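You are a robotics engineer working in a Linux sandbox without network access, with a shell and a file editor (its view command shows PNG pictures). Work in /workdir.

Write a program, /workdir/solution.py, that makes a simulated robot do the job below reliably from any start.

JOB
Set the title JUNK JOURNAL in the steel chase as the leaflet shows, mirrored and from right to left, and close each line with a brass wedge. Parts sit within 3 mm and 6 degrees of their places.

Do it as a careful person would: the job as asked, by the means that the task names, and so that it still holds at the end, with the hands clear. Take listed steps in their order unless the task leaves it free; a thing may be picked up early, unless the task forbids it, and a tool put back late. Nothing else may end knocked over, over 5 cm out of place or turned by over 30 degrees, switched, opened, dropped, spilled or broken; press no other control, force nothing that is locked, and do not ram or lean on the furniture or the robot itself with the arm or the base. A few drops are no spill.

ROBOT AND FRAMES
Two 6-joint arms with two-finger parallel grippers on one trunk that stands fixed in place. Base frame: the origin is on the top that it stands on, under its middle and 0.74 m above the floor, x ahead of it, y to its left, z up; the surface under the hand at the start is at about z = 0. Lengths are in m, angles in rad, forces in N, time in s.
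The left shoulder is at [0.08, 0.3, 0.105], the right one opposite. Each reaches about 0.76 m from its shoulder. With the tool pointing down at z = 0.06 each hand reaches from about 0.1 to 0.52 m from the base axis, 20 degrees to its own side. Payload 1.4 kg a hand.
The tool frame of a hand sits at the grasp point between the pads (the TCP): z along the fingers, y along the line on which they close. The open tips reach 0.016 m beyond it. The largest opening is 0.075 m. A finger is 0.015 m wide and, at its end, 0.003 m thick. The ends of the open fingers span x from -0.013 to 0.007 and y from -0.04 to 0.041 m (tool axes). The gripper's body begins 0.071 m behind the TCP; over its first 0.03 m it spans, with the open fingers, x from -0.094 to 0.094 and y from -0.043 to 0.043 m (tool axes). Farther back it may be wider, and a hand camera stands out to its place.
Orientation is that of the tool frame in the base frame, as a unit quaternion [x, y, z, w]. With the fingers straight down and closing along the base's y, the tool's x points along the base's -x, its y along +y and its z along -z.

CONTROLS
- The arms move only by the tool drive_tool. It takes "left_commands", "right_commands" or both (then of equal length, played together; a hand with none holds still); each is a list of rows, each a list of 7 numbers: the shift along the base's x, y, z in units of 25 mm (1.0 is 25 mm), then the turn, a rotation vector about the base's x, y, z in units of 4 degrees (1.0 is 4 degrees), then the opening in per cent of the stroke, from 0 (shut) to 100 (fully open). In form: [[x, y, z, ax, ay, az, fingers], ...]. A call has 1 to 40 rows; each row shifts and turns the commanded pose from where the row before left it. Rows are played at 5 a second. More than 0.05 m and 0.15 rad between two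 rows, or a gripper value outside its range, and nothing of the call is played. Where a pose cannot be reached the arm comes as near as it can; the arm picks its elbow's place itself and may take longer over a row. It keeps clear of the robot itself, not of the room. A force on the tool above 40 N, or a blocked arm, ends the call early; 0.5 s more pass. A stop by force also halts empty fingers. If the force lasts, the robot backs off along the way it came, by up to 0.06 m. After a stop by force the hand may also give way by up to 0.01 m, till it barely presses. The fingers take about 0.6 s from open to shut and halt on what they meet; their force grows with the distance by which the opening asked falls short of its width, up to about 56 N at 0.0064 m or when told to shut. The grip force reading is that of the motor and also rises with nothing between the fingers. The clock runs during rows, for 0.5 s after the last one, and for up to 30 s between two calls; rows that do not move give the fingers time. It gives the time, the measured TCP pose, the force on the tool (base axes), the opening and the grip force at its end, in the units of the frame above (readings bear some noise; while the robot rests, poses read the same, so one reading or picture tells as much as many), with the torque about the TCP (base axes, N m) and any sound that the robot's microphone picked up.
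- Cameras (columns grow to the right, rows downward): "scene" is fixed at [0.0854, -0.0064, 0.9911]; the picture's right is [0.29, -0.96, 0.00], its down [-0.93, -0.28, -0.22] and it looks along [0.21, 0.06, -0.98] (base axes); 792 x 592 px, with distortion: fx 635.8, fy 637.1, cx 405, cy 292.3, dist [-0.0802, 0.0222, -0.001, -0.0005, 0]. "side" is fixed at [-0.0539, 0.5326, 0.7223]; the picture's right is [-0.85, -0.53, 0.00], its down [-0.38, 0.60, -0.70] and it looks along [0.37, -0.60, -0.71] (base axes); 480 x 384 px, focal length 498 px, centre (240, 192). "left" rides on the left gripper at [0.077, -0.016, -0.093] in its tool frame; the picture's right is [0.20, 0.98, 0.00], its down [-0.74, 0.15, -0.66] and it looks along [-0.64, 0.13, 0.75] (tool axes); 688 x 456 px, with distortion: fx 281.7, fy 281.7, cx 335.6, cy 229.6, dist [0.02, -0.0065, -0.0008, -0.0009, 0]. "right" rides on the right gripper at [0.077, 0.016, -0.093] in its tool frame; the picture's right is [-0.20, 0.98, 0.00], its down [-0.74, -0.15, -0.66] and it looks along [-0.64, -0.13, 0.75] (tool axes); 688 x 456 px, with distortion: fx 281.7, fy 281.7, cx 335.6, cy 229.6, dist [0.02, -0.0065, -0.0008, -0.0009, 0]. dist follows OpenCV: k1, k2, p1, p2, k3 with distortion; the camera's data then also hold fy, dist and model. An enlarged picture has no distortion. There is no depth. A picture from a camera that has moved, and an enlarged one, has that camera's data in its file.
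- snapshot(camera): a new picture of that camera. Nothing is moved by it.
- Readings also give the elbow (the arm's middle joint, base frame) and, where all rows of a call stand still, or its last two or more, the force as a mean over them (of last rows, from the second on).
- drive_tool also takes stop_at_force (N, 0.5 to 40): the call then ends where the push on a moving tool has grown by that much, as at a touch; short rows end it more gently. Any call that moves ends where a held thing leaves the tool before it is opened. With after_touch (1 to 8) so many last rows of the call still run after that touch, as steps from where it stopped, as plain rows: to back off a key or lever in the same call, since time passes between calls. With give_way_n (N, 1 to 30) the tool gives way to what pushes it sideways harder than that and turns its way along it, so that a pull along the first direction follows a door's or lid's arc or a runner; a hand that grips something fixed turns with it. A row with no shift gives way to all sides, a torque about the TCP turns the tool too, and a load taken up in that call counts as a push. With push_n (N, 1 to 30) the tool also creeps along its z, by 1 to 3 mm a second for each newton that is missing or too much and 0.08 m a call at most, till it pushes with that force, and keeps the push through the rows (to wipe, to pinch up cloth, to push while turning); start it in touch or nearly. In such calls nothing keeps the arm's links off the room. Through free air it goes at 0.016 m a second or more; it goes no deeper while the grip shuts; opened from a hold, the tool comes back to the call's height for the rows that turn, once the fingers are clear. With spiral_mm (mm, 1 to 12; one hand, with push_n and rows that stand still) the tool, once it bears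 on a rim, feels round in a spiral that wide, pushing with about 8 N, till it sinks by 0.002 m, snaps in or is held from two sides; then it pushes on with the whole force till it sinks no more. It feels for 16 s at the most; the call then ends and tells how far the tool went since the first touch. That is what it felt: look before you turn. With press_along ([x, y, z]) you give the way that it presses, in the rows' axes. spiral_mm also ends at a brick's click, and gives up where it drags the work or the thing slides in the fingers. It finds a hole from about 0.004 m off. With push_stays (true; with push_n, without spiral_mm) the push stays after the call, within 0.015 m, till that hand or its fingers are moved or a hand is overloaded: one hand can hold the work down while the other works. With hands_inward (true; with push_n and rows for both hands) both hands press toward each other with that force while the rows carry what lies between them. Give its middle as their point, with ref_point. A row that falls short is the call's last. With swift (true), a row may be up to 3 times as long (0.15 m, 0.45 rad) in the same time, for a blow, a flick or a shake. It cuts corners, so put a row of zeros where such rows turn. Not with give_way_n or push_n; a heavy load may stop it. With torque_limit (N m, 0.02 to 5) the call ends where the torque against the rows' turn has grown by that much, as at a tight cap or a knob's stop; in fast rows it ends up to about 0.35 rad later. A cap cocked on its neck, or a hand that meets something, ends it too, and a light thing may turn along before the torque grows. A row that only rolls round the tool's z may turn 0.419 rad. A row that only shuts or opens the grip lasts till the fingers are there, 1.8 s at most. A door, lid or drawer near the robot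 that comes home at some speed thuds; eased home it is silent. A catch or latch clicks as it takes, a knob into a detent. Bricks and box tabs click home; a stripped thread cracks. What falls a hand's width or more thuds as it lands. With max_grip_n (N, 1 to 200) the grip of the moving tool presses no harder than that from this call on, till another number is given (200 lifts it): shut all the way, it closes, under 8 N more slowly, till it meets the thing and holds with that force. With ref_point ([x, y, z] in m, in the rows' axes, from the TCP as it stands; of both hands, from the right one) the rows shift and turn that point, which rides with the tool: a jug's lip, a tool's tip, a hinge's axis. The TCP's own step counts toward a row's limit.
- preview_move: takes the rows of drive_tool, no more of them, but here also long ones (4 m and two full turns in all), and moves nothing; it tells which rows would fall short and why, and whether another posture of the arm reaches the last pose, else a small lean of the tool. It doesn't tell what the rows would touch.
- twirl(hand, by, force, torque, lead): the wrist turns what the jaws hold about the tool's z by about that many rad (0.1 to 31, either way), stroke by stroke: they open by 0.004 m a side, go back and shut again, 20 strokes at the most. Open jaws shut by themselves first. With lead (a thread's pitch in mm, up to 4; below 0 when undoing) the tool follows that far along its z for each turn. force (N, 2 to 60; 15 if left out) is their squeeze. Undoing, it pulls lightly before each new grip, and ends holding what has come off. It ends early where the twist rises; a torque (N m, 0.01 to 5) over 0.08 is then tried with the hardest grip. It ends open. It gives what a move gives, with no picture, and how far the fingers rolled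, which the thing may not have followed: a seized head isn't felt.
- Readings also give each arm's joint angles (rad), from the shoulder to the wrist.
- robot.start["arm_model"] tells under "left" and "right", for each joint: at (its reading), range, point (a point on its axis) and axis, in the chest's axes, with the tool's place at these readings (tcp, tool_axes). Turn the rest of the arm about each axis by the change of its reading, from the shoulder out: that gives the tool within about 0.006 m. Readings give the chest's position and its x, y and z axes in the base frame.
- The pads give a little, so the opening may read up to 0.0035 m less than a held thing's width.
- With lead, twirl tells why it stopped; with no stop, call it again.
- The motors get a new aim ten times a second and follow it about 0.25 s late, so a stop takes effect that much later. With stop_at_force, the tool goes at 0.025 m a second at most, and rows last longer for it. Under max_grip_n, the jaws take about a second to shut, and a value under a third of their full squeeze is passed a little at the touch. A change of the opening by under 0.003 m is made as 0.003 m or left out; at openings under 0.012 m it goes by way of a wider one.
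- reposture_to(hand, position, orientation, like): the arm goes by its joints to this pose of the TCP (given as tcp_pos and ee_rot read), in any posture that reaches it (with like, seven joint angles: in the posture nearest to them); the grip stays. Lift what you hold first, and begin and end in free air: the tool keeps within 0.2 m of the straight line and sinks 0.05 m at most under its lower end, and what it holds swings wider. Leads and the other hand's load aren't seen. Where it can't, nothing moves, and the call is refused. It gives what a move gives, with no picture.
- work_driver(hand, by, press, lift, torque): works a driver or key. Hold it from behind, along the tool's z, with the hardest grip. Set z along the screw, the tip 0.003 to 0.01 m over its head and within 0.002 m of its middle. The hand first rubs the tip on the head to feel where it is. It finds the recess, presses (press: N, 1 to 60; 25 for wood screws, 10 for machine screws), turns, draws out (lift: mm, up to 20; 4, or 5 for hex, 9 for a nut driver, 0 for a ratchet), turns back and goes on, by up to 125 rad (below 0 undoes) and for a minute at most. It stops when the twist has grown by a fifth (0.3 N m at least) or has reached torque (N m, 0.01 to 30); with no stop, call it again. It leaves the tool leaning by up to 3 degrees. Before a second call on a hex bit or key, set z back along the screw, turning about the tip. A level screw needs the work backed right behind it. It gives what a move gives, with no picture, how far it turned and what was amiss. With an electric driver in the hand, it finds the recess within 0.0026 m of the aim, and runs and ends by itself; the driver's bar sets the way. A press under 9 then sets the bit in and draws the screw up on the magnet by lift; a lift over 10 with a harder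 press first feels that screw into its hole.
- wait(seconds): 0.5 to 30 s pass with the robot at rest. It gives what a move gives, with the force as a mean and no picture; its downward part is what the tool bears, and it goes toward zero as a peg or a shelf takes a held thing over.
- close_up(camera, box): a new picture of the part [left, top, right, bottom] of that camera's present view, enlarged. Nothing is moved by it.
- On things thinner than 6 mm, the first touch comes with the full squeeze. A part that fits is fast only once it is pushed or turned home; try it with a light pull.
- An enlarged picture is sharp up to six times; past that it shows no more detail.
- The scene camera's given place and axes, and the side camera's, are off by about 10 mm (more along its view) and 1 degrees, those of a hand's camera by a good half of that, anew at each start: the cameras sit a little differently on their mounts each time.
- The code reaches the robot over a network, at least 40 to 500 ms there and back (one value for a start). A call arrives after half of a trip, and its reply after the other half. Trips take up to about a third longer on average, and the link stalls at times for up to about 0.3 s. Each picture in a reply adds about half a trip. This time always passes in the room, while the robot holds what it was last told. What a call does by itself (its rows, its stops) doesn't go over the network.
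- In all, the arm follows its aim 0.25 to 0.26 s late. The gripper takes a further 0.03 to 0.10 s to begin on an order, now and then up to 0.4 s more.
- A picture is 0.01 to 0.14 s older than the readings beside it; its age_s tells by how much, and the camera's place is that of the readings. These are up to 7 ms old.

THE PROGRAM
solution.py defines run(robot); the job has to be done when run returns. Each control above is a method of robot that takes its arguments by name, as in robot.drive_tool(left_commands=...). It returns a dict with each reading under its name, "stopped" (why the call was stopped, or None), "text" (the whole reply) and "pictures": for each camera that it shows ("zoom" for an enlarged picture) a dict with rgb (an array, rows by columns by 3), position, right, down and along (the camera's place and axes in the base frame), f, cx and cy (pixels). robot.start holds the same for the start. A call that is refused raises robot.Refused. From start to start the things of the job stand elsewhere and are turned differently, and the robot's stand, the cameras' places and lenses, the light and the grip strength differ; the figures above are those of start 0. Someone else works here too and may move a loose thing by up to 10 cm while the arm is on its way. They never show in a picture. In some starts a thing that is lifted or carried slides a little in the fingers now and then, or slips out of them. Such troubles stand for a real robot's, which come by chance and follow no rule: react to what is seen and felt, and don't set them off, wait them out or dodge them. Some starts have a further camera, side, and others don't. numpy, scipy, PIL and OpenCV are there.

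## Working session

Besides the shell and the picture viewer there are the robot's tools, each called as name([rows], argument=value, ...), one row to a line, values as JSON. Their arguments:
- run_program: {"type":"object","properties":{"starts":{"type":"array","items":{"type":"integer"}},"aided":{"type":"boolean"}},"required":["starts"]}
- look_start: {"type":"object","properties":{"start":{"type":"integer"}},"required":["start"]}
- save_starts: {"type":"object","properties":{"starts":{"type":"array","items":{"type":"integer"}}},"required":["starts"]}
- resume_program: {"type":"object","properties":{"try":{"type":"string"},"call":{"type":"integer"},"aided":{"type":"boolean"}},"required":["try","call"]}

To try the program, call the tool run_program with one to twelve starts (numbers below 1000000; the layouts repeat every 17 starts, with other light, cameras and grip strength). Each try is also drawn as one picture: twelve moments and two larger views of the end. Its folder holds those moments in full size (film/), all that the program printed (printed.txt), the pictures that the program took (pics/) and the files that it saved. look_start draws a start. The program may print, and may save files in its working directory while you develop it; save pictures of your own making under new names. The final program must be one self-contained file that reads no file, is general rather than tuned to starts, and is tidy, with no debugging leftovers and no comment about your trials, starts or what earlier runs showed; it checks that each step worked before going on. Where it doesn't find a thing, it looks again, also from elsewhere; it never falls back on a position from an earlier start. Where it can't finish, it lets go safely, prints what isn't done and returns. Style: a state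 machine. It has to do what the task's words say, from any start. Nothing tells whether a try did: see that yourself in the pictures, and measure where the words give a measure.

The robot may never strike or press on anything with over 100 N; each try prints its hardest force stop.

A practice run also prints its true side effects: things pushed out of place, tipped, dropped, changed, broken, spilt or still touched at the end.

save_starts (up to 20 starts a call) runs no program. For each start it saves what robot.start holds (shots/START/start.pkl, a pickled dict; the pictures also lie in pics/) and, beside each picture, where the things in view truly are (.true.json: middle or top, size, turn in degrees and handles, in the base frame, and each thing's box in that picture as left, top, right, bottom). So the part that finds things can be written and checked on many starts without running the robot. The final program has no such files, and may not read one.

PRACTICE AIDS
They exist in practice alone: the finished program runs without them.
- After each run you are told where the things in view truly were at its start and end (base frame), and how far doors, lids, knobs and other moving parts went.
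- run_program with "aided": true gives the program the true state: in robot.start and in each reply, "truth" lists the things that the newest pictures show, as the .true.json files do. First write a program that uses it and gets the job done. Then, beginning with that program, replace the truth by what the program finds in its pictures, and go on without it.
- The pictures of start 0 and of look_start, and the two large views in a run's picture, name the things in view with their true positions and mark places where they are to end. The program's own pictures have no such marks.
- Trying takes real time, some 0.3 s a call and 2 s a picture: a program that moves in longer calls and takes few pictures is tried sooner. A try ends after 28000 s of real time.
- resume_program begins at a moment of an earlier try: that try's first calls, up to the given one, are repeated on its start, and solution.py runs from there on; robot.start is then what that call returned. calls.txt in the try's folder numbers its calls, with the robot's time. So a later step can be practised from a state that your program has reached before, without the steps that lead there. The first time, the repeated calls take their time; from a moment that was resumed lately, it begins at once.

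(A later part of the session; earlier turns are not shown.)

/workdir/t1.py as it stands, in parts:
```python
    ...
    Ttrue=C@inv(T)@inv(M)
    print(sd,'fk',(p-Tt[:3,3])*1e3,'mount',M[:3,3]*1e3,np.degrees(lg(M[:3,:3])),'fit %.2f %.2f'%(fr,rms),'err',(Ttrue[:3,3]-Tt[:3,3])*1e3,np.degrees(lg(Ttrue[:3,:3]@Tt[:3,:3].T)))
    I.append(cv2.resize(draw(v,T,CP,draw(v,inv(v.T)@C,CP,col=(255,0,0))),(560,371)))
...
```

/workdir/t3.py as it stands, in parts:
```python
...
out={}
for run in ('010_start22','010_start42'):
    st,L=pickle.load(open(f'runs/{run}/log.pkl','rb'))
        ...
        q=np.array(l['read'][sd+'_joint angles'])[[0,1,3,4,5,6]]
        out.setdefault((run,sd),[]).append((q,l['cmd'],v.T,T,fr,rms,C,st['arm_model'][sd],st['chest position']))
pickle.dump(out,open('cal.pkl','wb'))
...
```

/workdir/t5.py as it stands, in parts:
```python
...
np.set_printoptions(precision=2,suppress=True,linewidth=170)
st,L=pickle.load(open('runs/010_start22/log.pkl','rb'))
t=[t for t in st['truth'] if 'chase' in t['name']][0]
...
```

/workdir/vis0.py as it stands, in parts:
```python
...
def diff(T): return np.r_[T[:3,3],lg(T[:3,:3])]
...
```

View /workdir/pics/a.png

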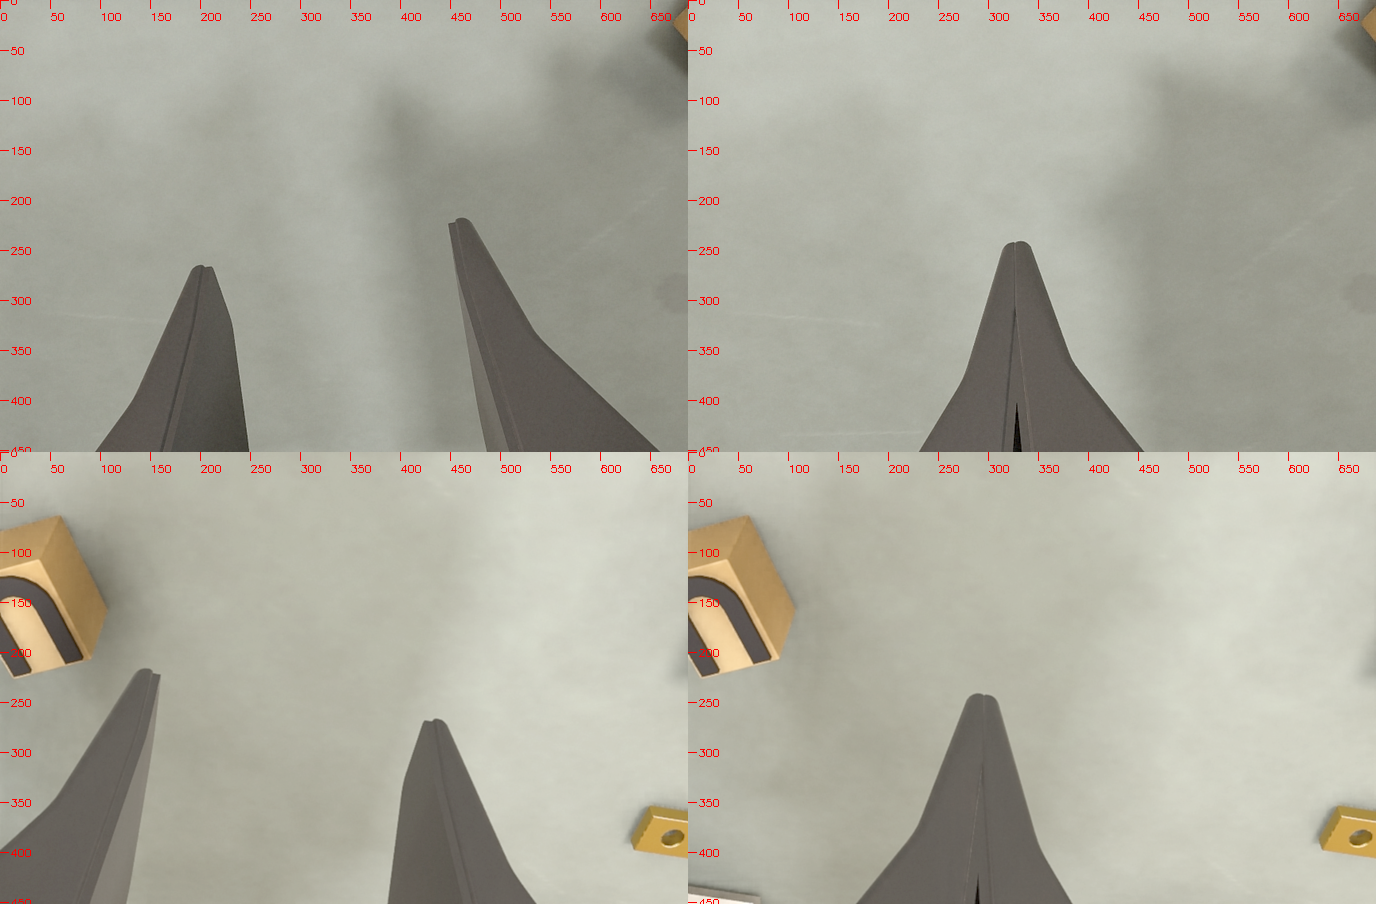

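```bash
mkdir -p /workdir/src && cd /workdir
cat > src/10_head.py <<'E'
"""Sets JUNK JOURNAL in the chase, mirrored and from right to left, and wedges both lines."""
from collections import Counter, namedtuple
from dataclasses import dataclass
from itertools import product

import cv2
import numpy as np
from numpy.linalg import inv, norm
from scipy.spatial.transform import Rotation

MM = 1e-3
DEG = np.pi / 180
X, Y, Z = np.eye(3)

# The job, in the chase's frame: x runs against the lines, y is the letters' "up", z = 0 is the table.
WEDGE = "W"
CHASE_SIZE = np.array([210, 125, 16]) * MM
RIM = CHASE_SIZE[2]
FLOOR = 4 * MM
SLOT_WIDTH = 27.5 * MM
Line = namedtuple("Line", "text y half_length")
LINES = (Line("JUNK", 30.25 * MM, 48.15 * MM), Line("JOURNAL", -30.25 * MM, 80 * MM))
WIDTH = dict(J=15.97 * MM, U=19.65 * MM, N=21.95 * MM, K=20.8 * MM, O=23.1 * MM,
             R=18.45 * MM, A=24.45 * MM, L=17.12 * MM, W=14 * MM)
DEPTH = 25.4 * MM
BODY = 22 * MM
RELIEF = 1.3 * MM
SYMMETRIC = "NOW"


# ---------------------------------------------------------------- poses

def pose(shift=(0, 0, 0), turn=(0, 0, 0)):
    """The 4x4 pose with this position and rotation vector."""
    T = np.eye(4)
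    T[:3, :3] = cv2.Rodrigues(np.array(turn, float))[0]
    T[:3, 3] = shift
    return T


def nudge(six):
    return pose(six[:3], six[3:])


def six_of(T):
    return np.r_[T[:3, 3], Rotation.from_matrix(T[:3, :3]).as_rotvec()]


def carry(T, points):
    return np.asarray(points) @ T[:3, :3].T + T[:3, 3]


def yaw_of(T):
    return np.arctan2(T[1, 0] - T[0, 1], T[0, 0] + T[1, 1])


def tilt_of(T):
    return np.arccos(np.clip(T[2, 2], -1, 1))


def upright(T, z=0.0):
    return pose([T[0, 3], T[1, 3], z], Z * yaw_of(T))


def wrap(angle):
    return (angle + np.pi) % (2 * np.pi) - np.pi


def unit(v):
    return v / np.maximum(norm(v, axis=-1, keepdims=True), 1e-12)

E
cat > src/20_shapes.py <<'E'

# ---------------------------------------------------------------- shapes

def arc(x, y, rx, ry, first, last):
    angles = np.linspace(first, last, 2 + abs(last - first) // 12) * DEG
    return list(zip(x + rx * np.cos(angles), y + ry * np.sin(angles)))


# Outlines of the mirrored letters in mm: the outer ring first, then the hole.
GLYPHS = dict(
    J=[[(-6.8, 11.5), *arc(0, -4.7, 6.8, 6.8, 180, 360), (6.8, -2.8), (2.6, -2.8),
        *arc(0, -4.7, 2.6, 2.6, 360, 180), (-2.6, 11.5)]],
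    U=[[(-8.6, 11.5), *arc(0, -2.9, 8.6, 8.6, 180, 360), (8.6, 11.5), (4.4, 11.5),
        *arc(0, -2.9, 4.4, 4.4, 360, 180), (-4.4, 11.5)]],
    N=[[(-9.75, 11.5), (-9.75, -11.5), (-5, -11.5), (5.55, 4.4), (5.55, -11.5), (9.75, -11.5),
        (9.75, 11.5), (5, 11.5), (-5.55, -4.4), (-5.55, 11.5)]],
    K=[[(9.2, 11.5), (5, 11.5), (5, 1.6), (-3.6, 11.5), (-9.2, 11.5), (-1.2, 2.2), (-9.2, -11.5),
        (-4.3, -11.5), (1.7, -1.2), (5, -5), (5, -11.5), (9.2, -11.5)]],
    O=[arc(0, 0, 10.35, 11.5, 0, 348), arc(0, 0, 6.15, 7.3, 348, 0)],
    R=[[(8.05, 11.5), *arc(-0.8, 4.25, 7.25, 7.25, 90, 248), (-8.05, -11.5), (-3.3, -11.5), (1.2, -3),
        (3.85, -3), (3.85, -11.5), (8.05, -11.5)],
       [(3.85, 1.2), *arc(-0.8, 4.25, 3.05, 3.05, 270, 90), (3.85, 7.3)]],
    A=[[(-2.6, 11.5), (-11.05, -11.5), (-6.65, -11.5), (-5, -7), (5, -7), (6.65, -11.5), (11.05, -11.5),
        (2.6, 11.5)],
       [(0, 6.6), (3.45, -2.8), (-3.45, -2.8)]],
    L=[[(7.35, 11.5), (3.15, 11.5), (3.15, -7.3), (-7.35, -7.3), (-7.35, -11.5), (7.35, -11.5)]])

# Points on edges, the edges' directions, and the way to their warm or bright side (zero: either).
Outline = namedtuple("Outline", "points along side")


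def trace(corners, spacing, closed=True):
    """Evenly spaced points on a polyline and its direction at each."""
    corners = np.array([*corners, corners[0]] if closed else corners, float)
    legs = np.diff(corners, axis=0)
    ends = np.r_[0, np.cumsum(norm(legs, axis=1))]
    count = max(1, round(ends[-1] / spacing))
    way = (np.arange(count) + 0.5) / count * ends[-1]
    leg = np.searchsorted(ends, way) - 1
    along = unit(legs)[leg]
    return corners[leg] + along * (way - ends[leg])[:, None], along


def stack(pieces):
    return [np.concatenate(column) for column in zip(*pieces)]


def rectangle(x, y, half_x, half_y, z):
    return [(x + i * half_x, y + j * half_y, z) for i, j in ((-1, -1), (1, -1), (1, 1), (-1, 1))]


class PartShape:
    """A letter block or a wedge; its frame is in the middle of its foot."""
    cue = "warmth"
    grain = 0.9 * MM
    level = BODY

    def __init__(self, kind):
        self.kind = kind
        half = WIDTH[kind] / 2
        self.size = np.array([2 * half, DEPTH, BODY + (kind != WEDGE) * RELIEF])
        flank = [(half, 0), (half, BODY)]
        if kind == WEDGE:
            flank = [(half - 2 * MM, 0), (half, 5 * MM), (half, BODY)]
        profile = np.array([(x, 0, z) for x, z in flank] + [(-x, 0, z) for x, z in flank[::-1]])
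        following = np.roll(profile, -1, axis=0)
        normals = unit(np.cross(following - profile, Y)) * -1
        edges = []
        for k, (a, b) in enumerate(zip(profile, following)):
            out = Y * DEPTH / 2
            edges += [(a + out, b + out, normals[k], Y), (a - out, b - out, normals[k], -Y),
                      (a - out, a + out, normals[k], normals[k - 1])]
        pieces = []
        for a, b, first, second in edges:
            points, along = trace([a, b], 1.2 * MM, closed=False)
            pieces.append((points, along, np.tile([first, second], (len(points), 1, 1))))
        self.points, self.along, self.faces = stack(pieces)
        self.glyph = stack([trace([(x * MM, y * MM, BODY) for x, y in ring], 1 * MM)
                            for ring in GLYPHS[kind]]) if kind != WEDGE else None

    def outline(self, eye):
        facing = np.einsum("nfk,nk->nf", self.faces, unit(eye - self.points)) > 0.03
        shown = facing.any(axis=1)
        is_border = ~facing.all(axis=1) & (self.kind != WEDGE)
        side = (Z * BODY / 2 - self.points) * is_border[:, None]
        pieces = [(self.points[shown], self.along[shown], side[shown])]
        if self.glyph and unit(eye - Z * BODY)[2] > 0.2:
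            points, along = self.glyph
            outward = np.cross(along, Z)
            is_far = np.sum(outward * (eye - points), axis=1) < 0
            pieces.append((points + np.outer(is_far, Z * RELIEF), along, outward))
        return Outline(*stack(pieces))


class FixedShape:
    """A thing whose edges look the same from wherever it is seen."""
    cue = "brightness"

    def __init__(self, edges, grain, level):
        self.edges, self.grain, self.level = edges, grain, level

    def outline(self, eye):
        return self.edges


def chase_shape():
    points, along = trace(rectangle(0, 0, *CHASE_SIZE[:2] / 2, RIM), 4 * MM)
    pieces = [(points, along, 0 * along)]
    for line in LINES:
        points, along = trace(rectangle(0, line.y, line.half_length, SLOT_WIDTH / 2, RIM), 2.5 * MM)
        pieces.append((points, along, np.cross(along, Z)))
    return FixedShape(Outline(*stack(pieces)), 2 * MM, RIM)


SHAPES = {kind: PartShape(kind) for kind in WIDTH}
CHASE = chase_shape()

E
cat > src/30_view.py <<'E'

# ---------------------------------------------------------------- finding shapes in pictures

# A shape's pose, the share of its visible edges that the picture confirms, and what the picture
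# tells about a nudge of that pose (an information matrix).
Match = namedtuple("Match", "T support seen information")


def cue_of(rgb, cue):
    if cue == "warmth":
        return 4 * (rgb[..., 0] - rgb[..., 2]) / (rgb.sum(axis=-1) + 45)
    return np.log(rgb.mean(axis=-1) + 20)


def reported_pose(picture):
    T = pose(picture["position"])
    axes = np.array([picture["right"], picture["down"], picture["along"]]).T
    T[:3, :3] = Rotation.from_matrix(axes).as_matrix()
    return T


class View:
    """A picture taken from the pose T. Things in `blockers` (pose, size) and `masks` hide edges."""

    def __init__(self, picture, T):
        self.rgb = cv2.GaussianBlur(picture["rgb"].astype(np.float32), (0, 0), 0.7)
        self.size = np.array(self.rgb.shape[1::-1])
        self.focal = np.array([picture["f"], picture.get("fy", picture["f"])])
        self.centre = np.array([picture["cx"], picture["cy"]]) - 0.5
        self.distortion = picture.get("dist")
        self.T = T
        self.masked = np.zeros(self.rgb.shape[:2], np.uint8)
        self.blockers = []

    @property
    def eye(self):
        return self.T[:3, 3]

    def project(self, points):
        local = (np.asarray(points) - self.eye) @ self.T[:3, :3]
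        x, y = np.moveaxis(local[..., :2] / np.maximum(local[..., 2:], 5 * MM), -1, 0)
        if self.distortion is not None:
            k1, k2, p1, p2, k3 = self.distortion
            r = np.minimum(x * x + y * y, 3)
            gain = 1 + r * (k1 + r * (k2 + r * k3))
            x, y = (x * gain + 2 * p1 * x * y + p2 * (r + 2 * x * x),
                    y * gain + 2 * p2 * x * y + p1 * (r + 2 * y * y))
        return np.stack([x, y], axis=-1) * self.focal + self.centre

    def pixels_per_metre(self, point):
        return self.focal[0] / max((point - self.eye) @ self.T[:3, 2], 0.02)

    @staticmethod
    def sample(image, pixels):
        return cv2.remap(image, np.clip(pixels, -9, 9999).astype(np.float32), None, cv2.INTER_LINEAR,
                         borderMode=cv2.BORDER_REPLICATE)

    def shows(self, points, margin=3):
        pixels = self.project(points)
        inside = np.all((pixels > margin) & (pixels < self.size - 1 - margin), axis=-1)
        column, row = np.moveaxis(np.clip(pixels, 0, self.size - 1).astype(int), -1, 0)
        return inside & (self.masked[row, column] == 0)

    def unblocked(self, points):
        clear = np.ones(len(points), bool)
        for T, size in self.blockers:
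            start = carry(inv(T), points) - Z * size[2] / 2
            ray = carry(inv(T), self.eye) - Z * size[2] / 2 - start + 1e-9
            ends = np.array([(-size / 2 - start) / ray, (size / 2 - start) / ray])
            clear &= ends.max(axis=0).min(axis=1) < np.maximum(ends.min(axis=0).max(axis=1), 0.01)
        return clear

    def edges_of(self, shape, T):
        """The visible edges of a shape at the pose T, in the base frame."""
        points, along, side = shape.outline(carry(inv(T), self.eye))
        points = carry(T, points)
        keep = self.shows(points) & self.unblocked(points)
        return Outline(points[keep], along[keep] @ T[:3, :3].T, side[keep] @ T[:3, :3].T)

    def flatten(self, plane, half, grain):
        """The picture laid on a plane: a square of 2 * half + 1 cells about its origin."""
        steps = np.arange(-half, half + 1) * grain
        grid = carry(plane, np.stack([*np.meshgrid(steps, steps), np.zeros((len(steps),) * 2)], axis=-1))
        blur = 0.4 * grain * self.pixels_per_metre(plane[:3, 3])
        rgb = cv2.GaussianBlur(self.rgb, (0, 0), blur) if blur > 0.6 else self.rgb
        return self.sample(rgb, self.project(grid)), self.shows(grid, 1)


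def edge_fields(rgb, valid, cue):
    """Per cell the slope of the cue and the doubled direction of any colour edge, both saturating."""
    def slopes(image):
        image = cv2.GaussianBlur(image, (0, 0), 0.8)
        return [cv2.Sobel(image, cv2.CV_32F, *order) / 8 for order in ((1, 0), (0, 1))]

    signed = np.dstack(slopes(cue_of(rgb, cue)))
    signed /= np.sqrt(np.sum(signed ** 2, axis=2, keepdims=True) + 0.08 ** 2)
    gx, gy = slopes(colour_contrast(np.log(rgb + 20)))
    doubled = np.dstack([np.sum(gx * gx - gy * gy, axis=2), np.sum(2 * gx * gy, axis=2)])
    doubled /= np.sum(gx * gx + gy * gy, axis=2, keepdims=True) + 3 * 0.035 ** 2
    return (np.dstack([signed, doubled]) * valid[..., None]).astype(np.float32)


def colour_contrast(rgb):
    """Stresses differences of hue over those of brightness."""
    mean = rgb.mean(axis=-1, keepdims=True)
    return mean + 2.5 * (rgb - mean)


def search(view, guesses, radius, plane=None, grain=None):
    """Slides each guess (shape, pose) along a plane. Returns (score, shape, pose), the best first."""
    shape, T = guesses[0]
    grain = grain or shape.grain
    if plane is None:
        plane = pose(carry(T, Z * shape.level))
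    to_plane = inv(plane)
    eye = carry(to_plane, view.eye)

    def cells(points):
        local = carry(to_plane, points)
        return (eye + (local - eye) * eye[2] / (eye[2] - local[:, 2:]))[:, :2] / grain

    drawings = []
    for shape, T in guesses:
        points, along, side = shape.outline(carry(inv(T), view.eye))
        keep = view.unblocked(carry(T, points)) | (radius > 20 * MM)
        points, along, side = points[keep], along[keep], side[keep]
        at = cells(carry(T, points))
        normal = unit(cells(carry(T, points + 1e-4 * along)) - at)[:, ::-1] * [1, -1]
        sign = np.sign(np.sum(normal * (cells(carry(T, points + 1e-3 * side)) - at), axis=1))[:, None]
        doubled = np.c_[normal[:, 0] ** 2 - normal[:, 1] ** 2, 2 * normal[:, 0] * normal[:, 1]]
        weights = np.c_[0.75 * sign * normal, (1 - 0.75 * abs(sign)) * doubled] / (len(at) + 10)
        drawings.append((np.round(at).astype(int), weights))
    reach = int(radius / grain)
    half = min(max(np.abs(at).max(initial=1) for at, _ in drawings), 200)
    fields = edge_fields(*view.flatten(plane, half + reach, grain), shape.cue)
    results = []
    for (shape, T), (at, weights) in zip(guesses, drawings):
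        kernel = np.zeros((2 * half + 1, 2 * half + 1, 4), np.float32)
        np.add.at(kernel, tuple(np.clip(at + half, 0, 2 * half).T[::-1]), weights)
        _, score, _, cell = cv2.minMaxLoc(cv2.matchTemplate(fields, kernel, cv2.TM_CCORR))
        shift = plane[:3, :2] @ (np.array(cell) - reach) * grain
        results.append((score, shape, pose(shift) @ T))
    return sorted(results, key=lambda result: -result[0])


def nearest_edges(view, edges, cue, reach):
    """For each model point the pixel of the likeliest edge across it, the normal, and if there is one."""
    pixels = view.project(edges.points)
    tangent = unit(view.project(edges.points + 1e-4 * edges.along) - pixels)
    normal = tangent[:, ::-1] * [1, -1]
    sign = np.sign(np.sum(normal * (view.project(edges.points + 1e-3 * edges.side) - pixels), axis=1))
    steps = np.arange(-reach - 3, reach + 3.01, 0.5)
    across = pixels[:, None] + steps[:, None] * normal[:, None]
    profile = sum(view.sample(view.rgb, across + k * tangent[:, None]) for k in (-1.5, 0, 1.5)) / 3
    change = (profile[:, 6:-2] - profile[:, 2:-6]) / (profile.mean(axis=1, keepdims=True) + 20)
    strength = norm(colour_contrast(change), axis=2) / 3 ** 0.5
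    level = cue_of(profile, cue)
    agreement = np.clip(sign[:, None] * (level[:, 8:] - level[:, :-8]) / 0.12, 0, 1)
    agreement[sign == 0] = 1
    steps = steps[4:-4]
    is_peak = (strength[:, 1:-1] >= strength[:, :-2]) & (strength[:, 1:-1] > strength[:, 2:])
    merit = (np.sqrt(strength) * agreement * np.exp(-0.7 * (steps / reach) ** 2))[:, 1:-1] * is_peak
    rows, best = np.arange(len(pixels)), merit.argmax(axis=1) + 1
    before, peak, after = (strength[rows, best + k] for k in (-1, 0, 1))
    offset = steps[best] + 0.25 * (before - after) / np.minimum(before - 2 * peak + after, -1e-6)
    found = (merit.max(axis=1) > 0) & (peak * agreement[rows, best] > 0.05)
    return pixels + np.clip(offset, -99, 99)[:, None] * normal, normal, found


def refine(view, shape, T, spread, prior=None):
    """Fits a shape's edges to the picture's, held to the prior pose with these standard deviations."""
    prior = T if prior is None else prior
    stiffness = np.diag(np.asarray(spread, float) ** -2)
    scale = view.pixels_per_metre(carry(T, Z * shape.level))
    finest = max(2.0, 0.4 * MM * scale)
    for reach in np.geomspace(max(2.5 * shape.grain * scale, 4), finest, 5).tolist() + [finest]:
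        edges = view.edges_of(shape, T)
        if len(edges.points) < 12:
            return Match(T, 0.0, 0, 0 * stiffness)
        targets, normal, found = nearest_edges(view, edges, shape.cue, reach)
        points = carry(inv(T), edges.points)
        for _ in range(4):
            error = np.sum((view.project(carry(T, points)) - targets) * normal, axis=1)
            to_camera = inv(view.T) @ T
            local = carry(to_camera, points)
            slope = np.c_[normal, -np.sum(normal * local[:, :2], axis=1) / local[:, 2]]
            slope = slope * view.focal[0] / local[:, 2:] @ to_camera[:3, :3]
            jacobian = np.c_[slope, np.cross(points, slope)]
            weight = found / (1 + (error / (0.4 * reach)) ** 2) ** 2 / (0.5 * reach) ** 2
            information = jacobian.T @ (jacobian * weight[:, None])
            pull = jacobian.T @ (weight * error) + stiffness @ six_of(inv(prior) @ T)
            T = T @ nudge(-np.linalg.solve(information + stiffness, pull))
    return Match(T, np.mean(found & (np.abs(error) < 0.6 * finest)), len(points), information)

E
cat > build.sh <<'E'
#!/bin/bash
cd /workdir; cat src/*.py > typeset.py
E
chmod +x build.sh; ./build.sh
cat > dbg.py <<'E'
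import cv2, numpy as np
from typeset import *
np.set_printoptions(precision=2,suppress=True,linewidth=170)
def canvas(v): return np.ascontiguousarray(v.rgb[:,:,::-1].clip(0,255).astype(np.uint8))
def draw(v,shape,T,im=None,col=(0,0,255),r=12):
    im=canvas(v) if im is None else im
    for u in v.project(v.edges_of(shape,T).points):
        cv2.circle(im,(int(u[0]*16),int(u[1]*16)),r,col,-1,cv2.LINE_AA,4)
    return im
def crop(v,im,p,half=.03,out=240):
    u=v.project(p);h=half*v.pixels_per_metre(np.array(p));s=out/(2*h)
    return cv2.warpAffine(im,np.array([[s,0,out/2-s*u[0]],[0,s,out/2-s*u[1]]]),(out,out),flags=cv2.INTER_AREA)
def sheet(ims,name,n=6):
    h=max(i.shape[0] for i in ims);w=max(i.shape[1] for i in ims)
    ims=[np.pad(i,((0,h-i.shape[0]),(0,w-i.shape[1]),(0,0))) for i in ims]
    ims+=[np.zeros_like(ims[0])]*(-len(ims)%n)
    cv2.imwrite('/workdir/pics/'+name+'.png',np.vstack([np.hstack(ims[i:i+n]) for i in range(0,len(ims),n)]))
def label(im,t,y=14): cv2.putText(im,t,(3,y),0,.45,(0,0,0),3);cv2.putText(im,t,(3,y),0,.45,(255,255,255),1);return im
def kind_of(t): return 'W' if 'wedge' in t['name'] else t['name'].split()[1].upper() if 'letter' in t['name'] else None
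def true_pose(t): return pose([t['centre'][0],t['centre'][1],0],Z*t['yaw']*DEG)
def mmdeg(T): d=six_of(T);return np.r_[d[:3]*1e3,d[3:]/DEG]
E
cat > v1.py <<'E'
from dbg import *
import pickle,time
ims=[];data=[]
for r in ('010_start22','010_start42'):
  st,L=pickle.load(open('runs/%s/log.pkl'%r,'rb'))
  for l in L:
    if not isinstance(l['tag'],dict): continue
    t=l['tag'];v=View(l['pic'],reported_pose(l['pic']));T0=true_pose(t)
    t0=time.time()
    G=[(s,pose(T0[:3,3],Z*y*DEG)) for k,s in SHAPES.items() for y in np.arange(0,180 if k in SYMMETRIC else 360,10)]
    R=search(v,G,.028)
    t1=time.time()
    sc,s,T=R[0];other=[x for x in R if x[1] is not s][0]
    m=refine(v,s,T,[.005,.005,.01,.07,.07,.1])
    print(l['cam'],kind_of(t),s.kind,'%.2f'%sc,other[1].kind,'%.2f'%other[0],'sup %.2f'%m.support,m.seen,mmdeg(inv(T0)@m.T),'%.2f %.2f'%(t1-t0,time.time()-t1))
    ims.append(label(crop(v,draw(v,s,m.T),carry(m.T,Z*.012),.026,200),'%s %s %.2f %.2f'%(kind_of(t),s.kind,sc,m.support)))
    if s.kind==kind_of(t): data.append((l['pic'],s.kind,m.T,l['cam']))
sheet(ims,'a',9);pickle.dump(data,open('zooms.pkl','wb'))
E
python3 v1.py
```

```text
scene J J 0.75 W 0.69 sup 0.97 199 [-28.89  -1.92   8.48  -1.02   1.62  -0.84] 0.58 0.01
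scene U U 0.75 W 0.69 sup 0.97 238 [16.85 28.84  7.91  1.2  -0.26 -1.26] 0.63 0.01
scene N W 0.41 J 0.37 sup 0.52 145 [ 26.23  20.59  14.47   2.53  -2.29 178.69] 0.61 0.01
scene K K 0.74 W 0.56 sup 0.98 284 [32.91 -6.63  6.92  0.11 -1.49 -0.72] 0.62 0.01
scene W W 0.51 N 0.32 sup 0.83 145 [-33.19 -11.48 -15.65  -1.36   0.4   -0.86] 0.56 0.01
scene J J 0.68 W 0.55 sup 0.92 230 [31.6  -7.47  8.9  -0.04 -1.6  -0.89] 0.60 0.01
scene O O 0.77 U 0.48 sup 0.92 285 [ 26.32  26.44  12.85  -0.86  -2.32 179.2 ] 0.62 0.01
scene U U 0.74 O 0.58 sup 0.98 272 [35.95  6.34  6.58  0.54 -1.49 -1.34] 0.62 0.01
scene R R 0.74 W 0.67 sup 0.96 246 [-18.88 -26.67   7.44  -1.06   0.42  -0.9 ] 0.60 0.01
scene N W 0.46 A 0.26 sup 0.30 145 [  30.34   -9.02    0.2    -1.87   -0.21 -173.42] 0.60 0.01
scene A W 0.34 J 0.33 sup 0.29 145 [ -6.67 -31.49   2.88  -1.03   1.08  -2.69] 0.62 0.01
scene L L 0.71 W 0.64 sup 0.92 234 [ 14.6  -27.55  10.35  -1.25  -0.84  -1.17] 0.56 0.01
scene W W 0.41 U 0.31 sup 0.50 110 [ -7.34 -33.66 -14.98  -2.63  -3.58  -1.08] 0.60 0.01
right L L 0.57 W 0.49 sup 0.84 199 [-5.19 24.16  2.2   2.82 -1.5  -2.05] 0.66 0.01
right L L 0.79 J 0.65 sup 0.71 202 [-7.81 10.94  2.32  2.85 -0.44 -1.82] 0.72 0.01
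right L L 0.74 J 0.65 sup 0.74 234 [ 2.28 19.03  3.75  1.82 -0.99 -2.  ] 0.67 0.01
right R W 0.52 L 0.47 sup 0.42 170 [20.12 16.35 -0.09 -1.76  0.12  4.41] 0.76 0.01
right L L 0.68 W 0.55 sup 0.76 225 [ 2.45 23.07  3.14  2.47 -2.25 -2.1 ] 0.65 0.01
right L L 0.60 J 0.51 sup 0.62 202 [ 3.18 24.12  3.53  2.58 -2.5  -1.95] 0.66 0.01
right L L 0.79 W 0.67 sup 0.62 234 [-5.45  9.79  5.61  3.09 -0.36 -1.56] 0.73 0.01
right L L 0.80 J 0.67 sup 0.79 234 [-4.35  8.9   3.83  2.55 -0.34 -1.91] 0.72 0.01
right O O 0.47 W 0.47 sup 0.46 251 [-23.46  16.18   2.73  -2.29   0.4  -92.09] 0.72 0.01
left N N 0.61 K 0.55 sup 0.92 305 [ -1.19  -3.07  -9.05  -0.66   0.96 178.94] 0.65 0.01
left J J 0.70 W 0.68 sup 0.85 199 [-6.58  1.24 -2.09 -1.56  1.18  0.01] 0.61 0.01
left R R 0.70 U 0.61 sup 0.82 279 [ 7.26 -1.03  0.67  2.54 -0.91 -0.23] 0.62 0.01
left U U 0.70 L 0.68 sup 0.69 272 [-8.36 -2.02 -3.11 -1.71 -3.95 -0.72] 0.75 0.01
left N N 0.62 K 0.54 sup 0.89 305 [ -0.62   1.12  -9.74   1.96   2.14 178.75] 0.61 0.02
left R R 0.72 U 0.57 sup 0.81 240 [ 5.37  1.57 -3.08  0.6  -0.68 -0.35] 0.68 0.01
left N N 0.52 K 0.46 sup 0.81 269 [ -2.67   3.   -10.06   1.74   1.81 179.06] 0.67 0.02
left N N 0.62 K 0.56 sup 0.93 305 [ -4.86  -3.4   -8.8   -0.36   1.28 178.61] 0.68 0.01
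left J W 0.69 J 0.69 sup 0.57 145 [ -0.01   2.16  -0.76  -6.99  -0.02 179.3 ] 0.62 0.01
left N N 0.59 L 0.57 sup 0.74 305 [ -5.61  -3.18  -8.09  -0.25   1.17 178.48] 0.67 0.01
left J J 0.66 W 0.57 sup 0.82 230 [-2.5   2.95  0.56 -1.12  2.4  -1.3 ] 0.72 0.01
left R R 0.72 U 0.57 sup 0.69 240 [ 5.01 -0.57 -0.31 -0.62 -0.84 -0.88] 0.73 0.01
scene J J 0.73 W 0.64 sup 0.89 230 [-8.79 -1.97  1.72 -1.02  0.27  0.12] 0.77 0.01
scene U W 0.33 L 0.21 sup 0.33 145 [-19.59   5.69   1.18   0.55   7.14  -0.76] 0.66 0.01
scene N N 0.67 L 0.62 sup 0.71 305 [  -2.31   -9.91    4.96   -4.02   -0.04 -179.43] 0.77 0.01
scene K K 0.63 N 0.51 sup 0.87 284 [ 1.12 -7.78  2.69  0.24 -0.47 -0.46] 0.63 0.01
scene W W 0.79 J 0.50 sup 0.95 145 [  8.68   4.82  -6.43  -2.02   0.07 179.74] 0.73 0.01
scene J J 0.75 L 0.62 sup 0.76 230 [-5.01 -3.71  0.35 -0.65 -0.62 -0.58] 0.75 0.01
scene O O 0.70 U 0.52 sup 0.74 285 [ -7.24  -6.08   2.12  -0.93   1.39 179.08] 0.82 0.01
scene U U 0.66 W 0.59 sup 0.72 272 [-7.45 -5.16  0.43  0.11  0.51 -0.58] 0.74 0.01
scene R R 0.67 W 0.62 sup 0.70 279 [-5.63 -2.14  0.18 -0.48 -0.41 -0.24] 0.72 0.01
scene N W 0.68 N 0.68 sup 0.65 170 [-12.02  -3.71   1.42   6.8    0.18 178.99] 0.66 0.01
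scene A A 0.76 W 0.59 sup 0.77 287 [ 4.9   9.69  7.76  0.3   0.86 -0.02] 0.74 0.01
scene L L 0.64 W 0.62 sup 0.90 234 [-8.61  2.85  5.57 -0.8   0.17  0.26] 0.68 0.01
scene W W 0.81 J 0.39 sup 0.94 145 [ 10.31   0.55   2.29  -0.04  -1.05 179.16] 0.77 0.01
right J J 0.64 W 0.53 sup 0.70 230 [13.24 -0.21 -7.49 -3.57  0.54  2.2 ] 0.68 0.01
right J J 0.67 W 0.57 sup 0.67 230 [11.03  0.01 -8.93 -2.19  0.71  2.23] 0.72 0.01
right L L 0.73 J 0.56 sup 0.80 234 [  2.67 -22.31   2.8   -1.34   3.16   3.35] 0.76 0.01
right J W 0.61 J 0.53 sup 0.49 139 [ -12.89  -16.24   -5.62   -6.83   -2.39 -176.41] 0.74 0.01
right J J 0.74 W 0.62 sup 0.91 230 [ 7.15 -4.21 -7.53 -2.91  1.73  2.34] 0.67 0.01
right J J 0.65 W 0.54 sup 0.97 230 [-11.19 -12.29 -10.81  -2.01   3.21   1.74] 0.62 0.01
right J W 0.63 J 0.52 sup 0.38 170 [ -13.93  -12.47   -1.98   -8.25    4.4  -170.87] 0.78 0.01
right J J 0.65 W 0.63 sup 0.76 230 [ -1.57 -16.89  -9.81  -3.12   1.59   2.76] 0.74 0.01
right J J 0.64 W 0.57 sup 0.82 203 [  8.91  -3.84 -10.32  -3.73   1.53   1.87] 0.62 0.01
right J J 0.72 W 0.66 sup 0.78 230 [  0.36 -19.32 -10.34  -3.34   1.59   1.89] 0.66 0.01
left J J 0.71 U 0.59 sup 0.64 230 [  8.64 -13.05   5.23   0.27  -0.33  -1.73] 0.79 0.01
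left J J 0.72 W 0.59 sup 0.70 191 [  7.84 -12.27   6.31   0.08  -0.83  -2.03] 0.71 0.01
left N N 0.64 W 0.55 sup 0.68 305 [  9.1   -3.37  -3.42  -2.68   1.6  177.79] 0.76 0.01
```

View /workdir/pics/a.png

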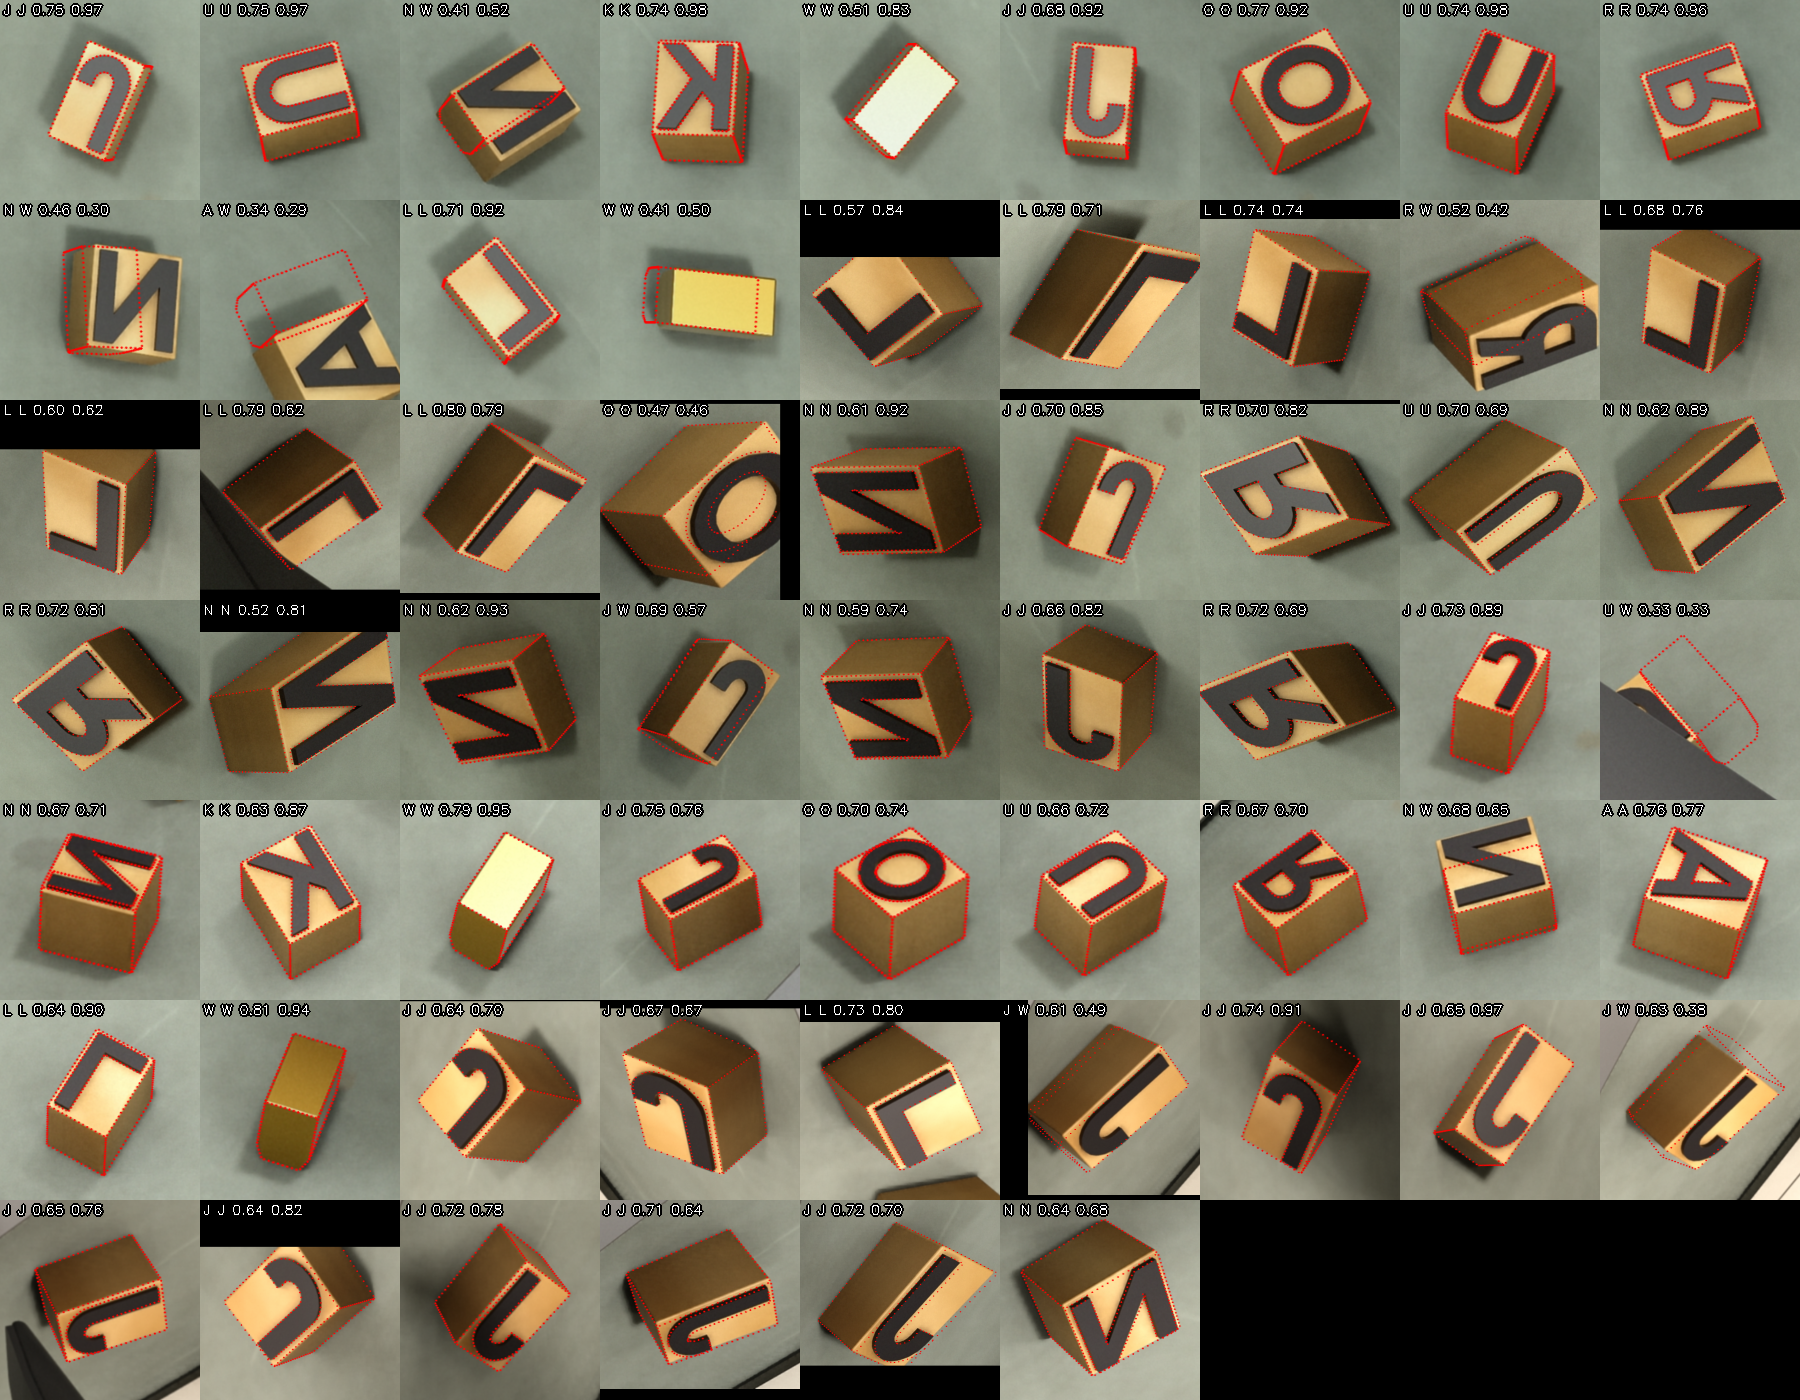

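```bash
cd /workdir && cat > v2.py <<'E'
from dbg import *
import typeset as ts
import pickle,time
data=pickle.load(open('zooms.pkl','rb'))
V=[(View(p,reported_pose(p)),k,T,c) for p,k,T,c in data if k!='W']
for body in (20.8,21.3,21.8,22.3):
  row=[]
  for rel in (1.0,1.5,2.0,2.5):
    ts.BODY=body*MM;ts.RELIEF=rel*MM
    S={k:PartShape(k) for k in WIDTH}
    sup=[refine(v,S[k],refine(v,S[k],T,[.005,.005,.01,.07,.07,.1]).T,[.005,.005,.01,.07,.07,.1]).support for v,k,T,c in V]
    row.append('%.3f'%np.mean(sup))
  print(body,row)
E
python3 v2.py
```

```text
20.8 ['0.765', '0.798', '0.807', '0.738']
21.3 ['0.779', '0.823', '0.827', '0.758']
21.8 ['0.784', '0.821', '0.828', '0.770']
22.3 ['0.781', '0.815', '0.819', '0.768']
```

```bash
cd /workdir && cat > v2.py <<'E'
from dbg import *
import typeset as ts
import pickle,time
data=pickle.load(open('zooms.pkl','rb'))
V=[(View(p,reported_pose(p)),k,T,c) for p,k,T,c in data]
ts.BODY=21.5*MM;ts.RELIEF=1.8*MM
S={k:PartShape(k) for k in WIDTH}
ims=[]
for v,k,T,c in V:
    m=refine(v,S[k],refine(v,S[k],T,[.005,.005,.01,.07,.07,.1]).T,[.005,.005,.01,.07,.07,.1])
    if (c!='scene' and m.support<.8) or k=='W':
        im=canvas(v);e=v.edges_of(S[k],m.T);tg,n,f=nearest_edges(v,e,'warmth',3);err=np.sum((v.project(e.points)-tg)*n,1)
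        for u,ok in zip(v.project(e.points),f&(abs(err)<1.8)): cv2.circle(im,(int(u[0]*16),int(u[1]*16)),16,(0,255,0) if ok else (0,0,255),-1,cv2.LINE_AA,4)
        ims.append(label(crop(v,im,carry(m.T,Z*.012),.022,450),'%s %.2f'%(k,m.support)))
print(len(ims));sheet(ims[:6]+ims[-6:],'a',4)
E
python3 v2.py
```

```text
13
```

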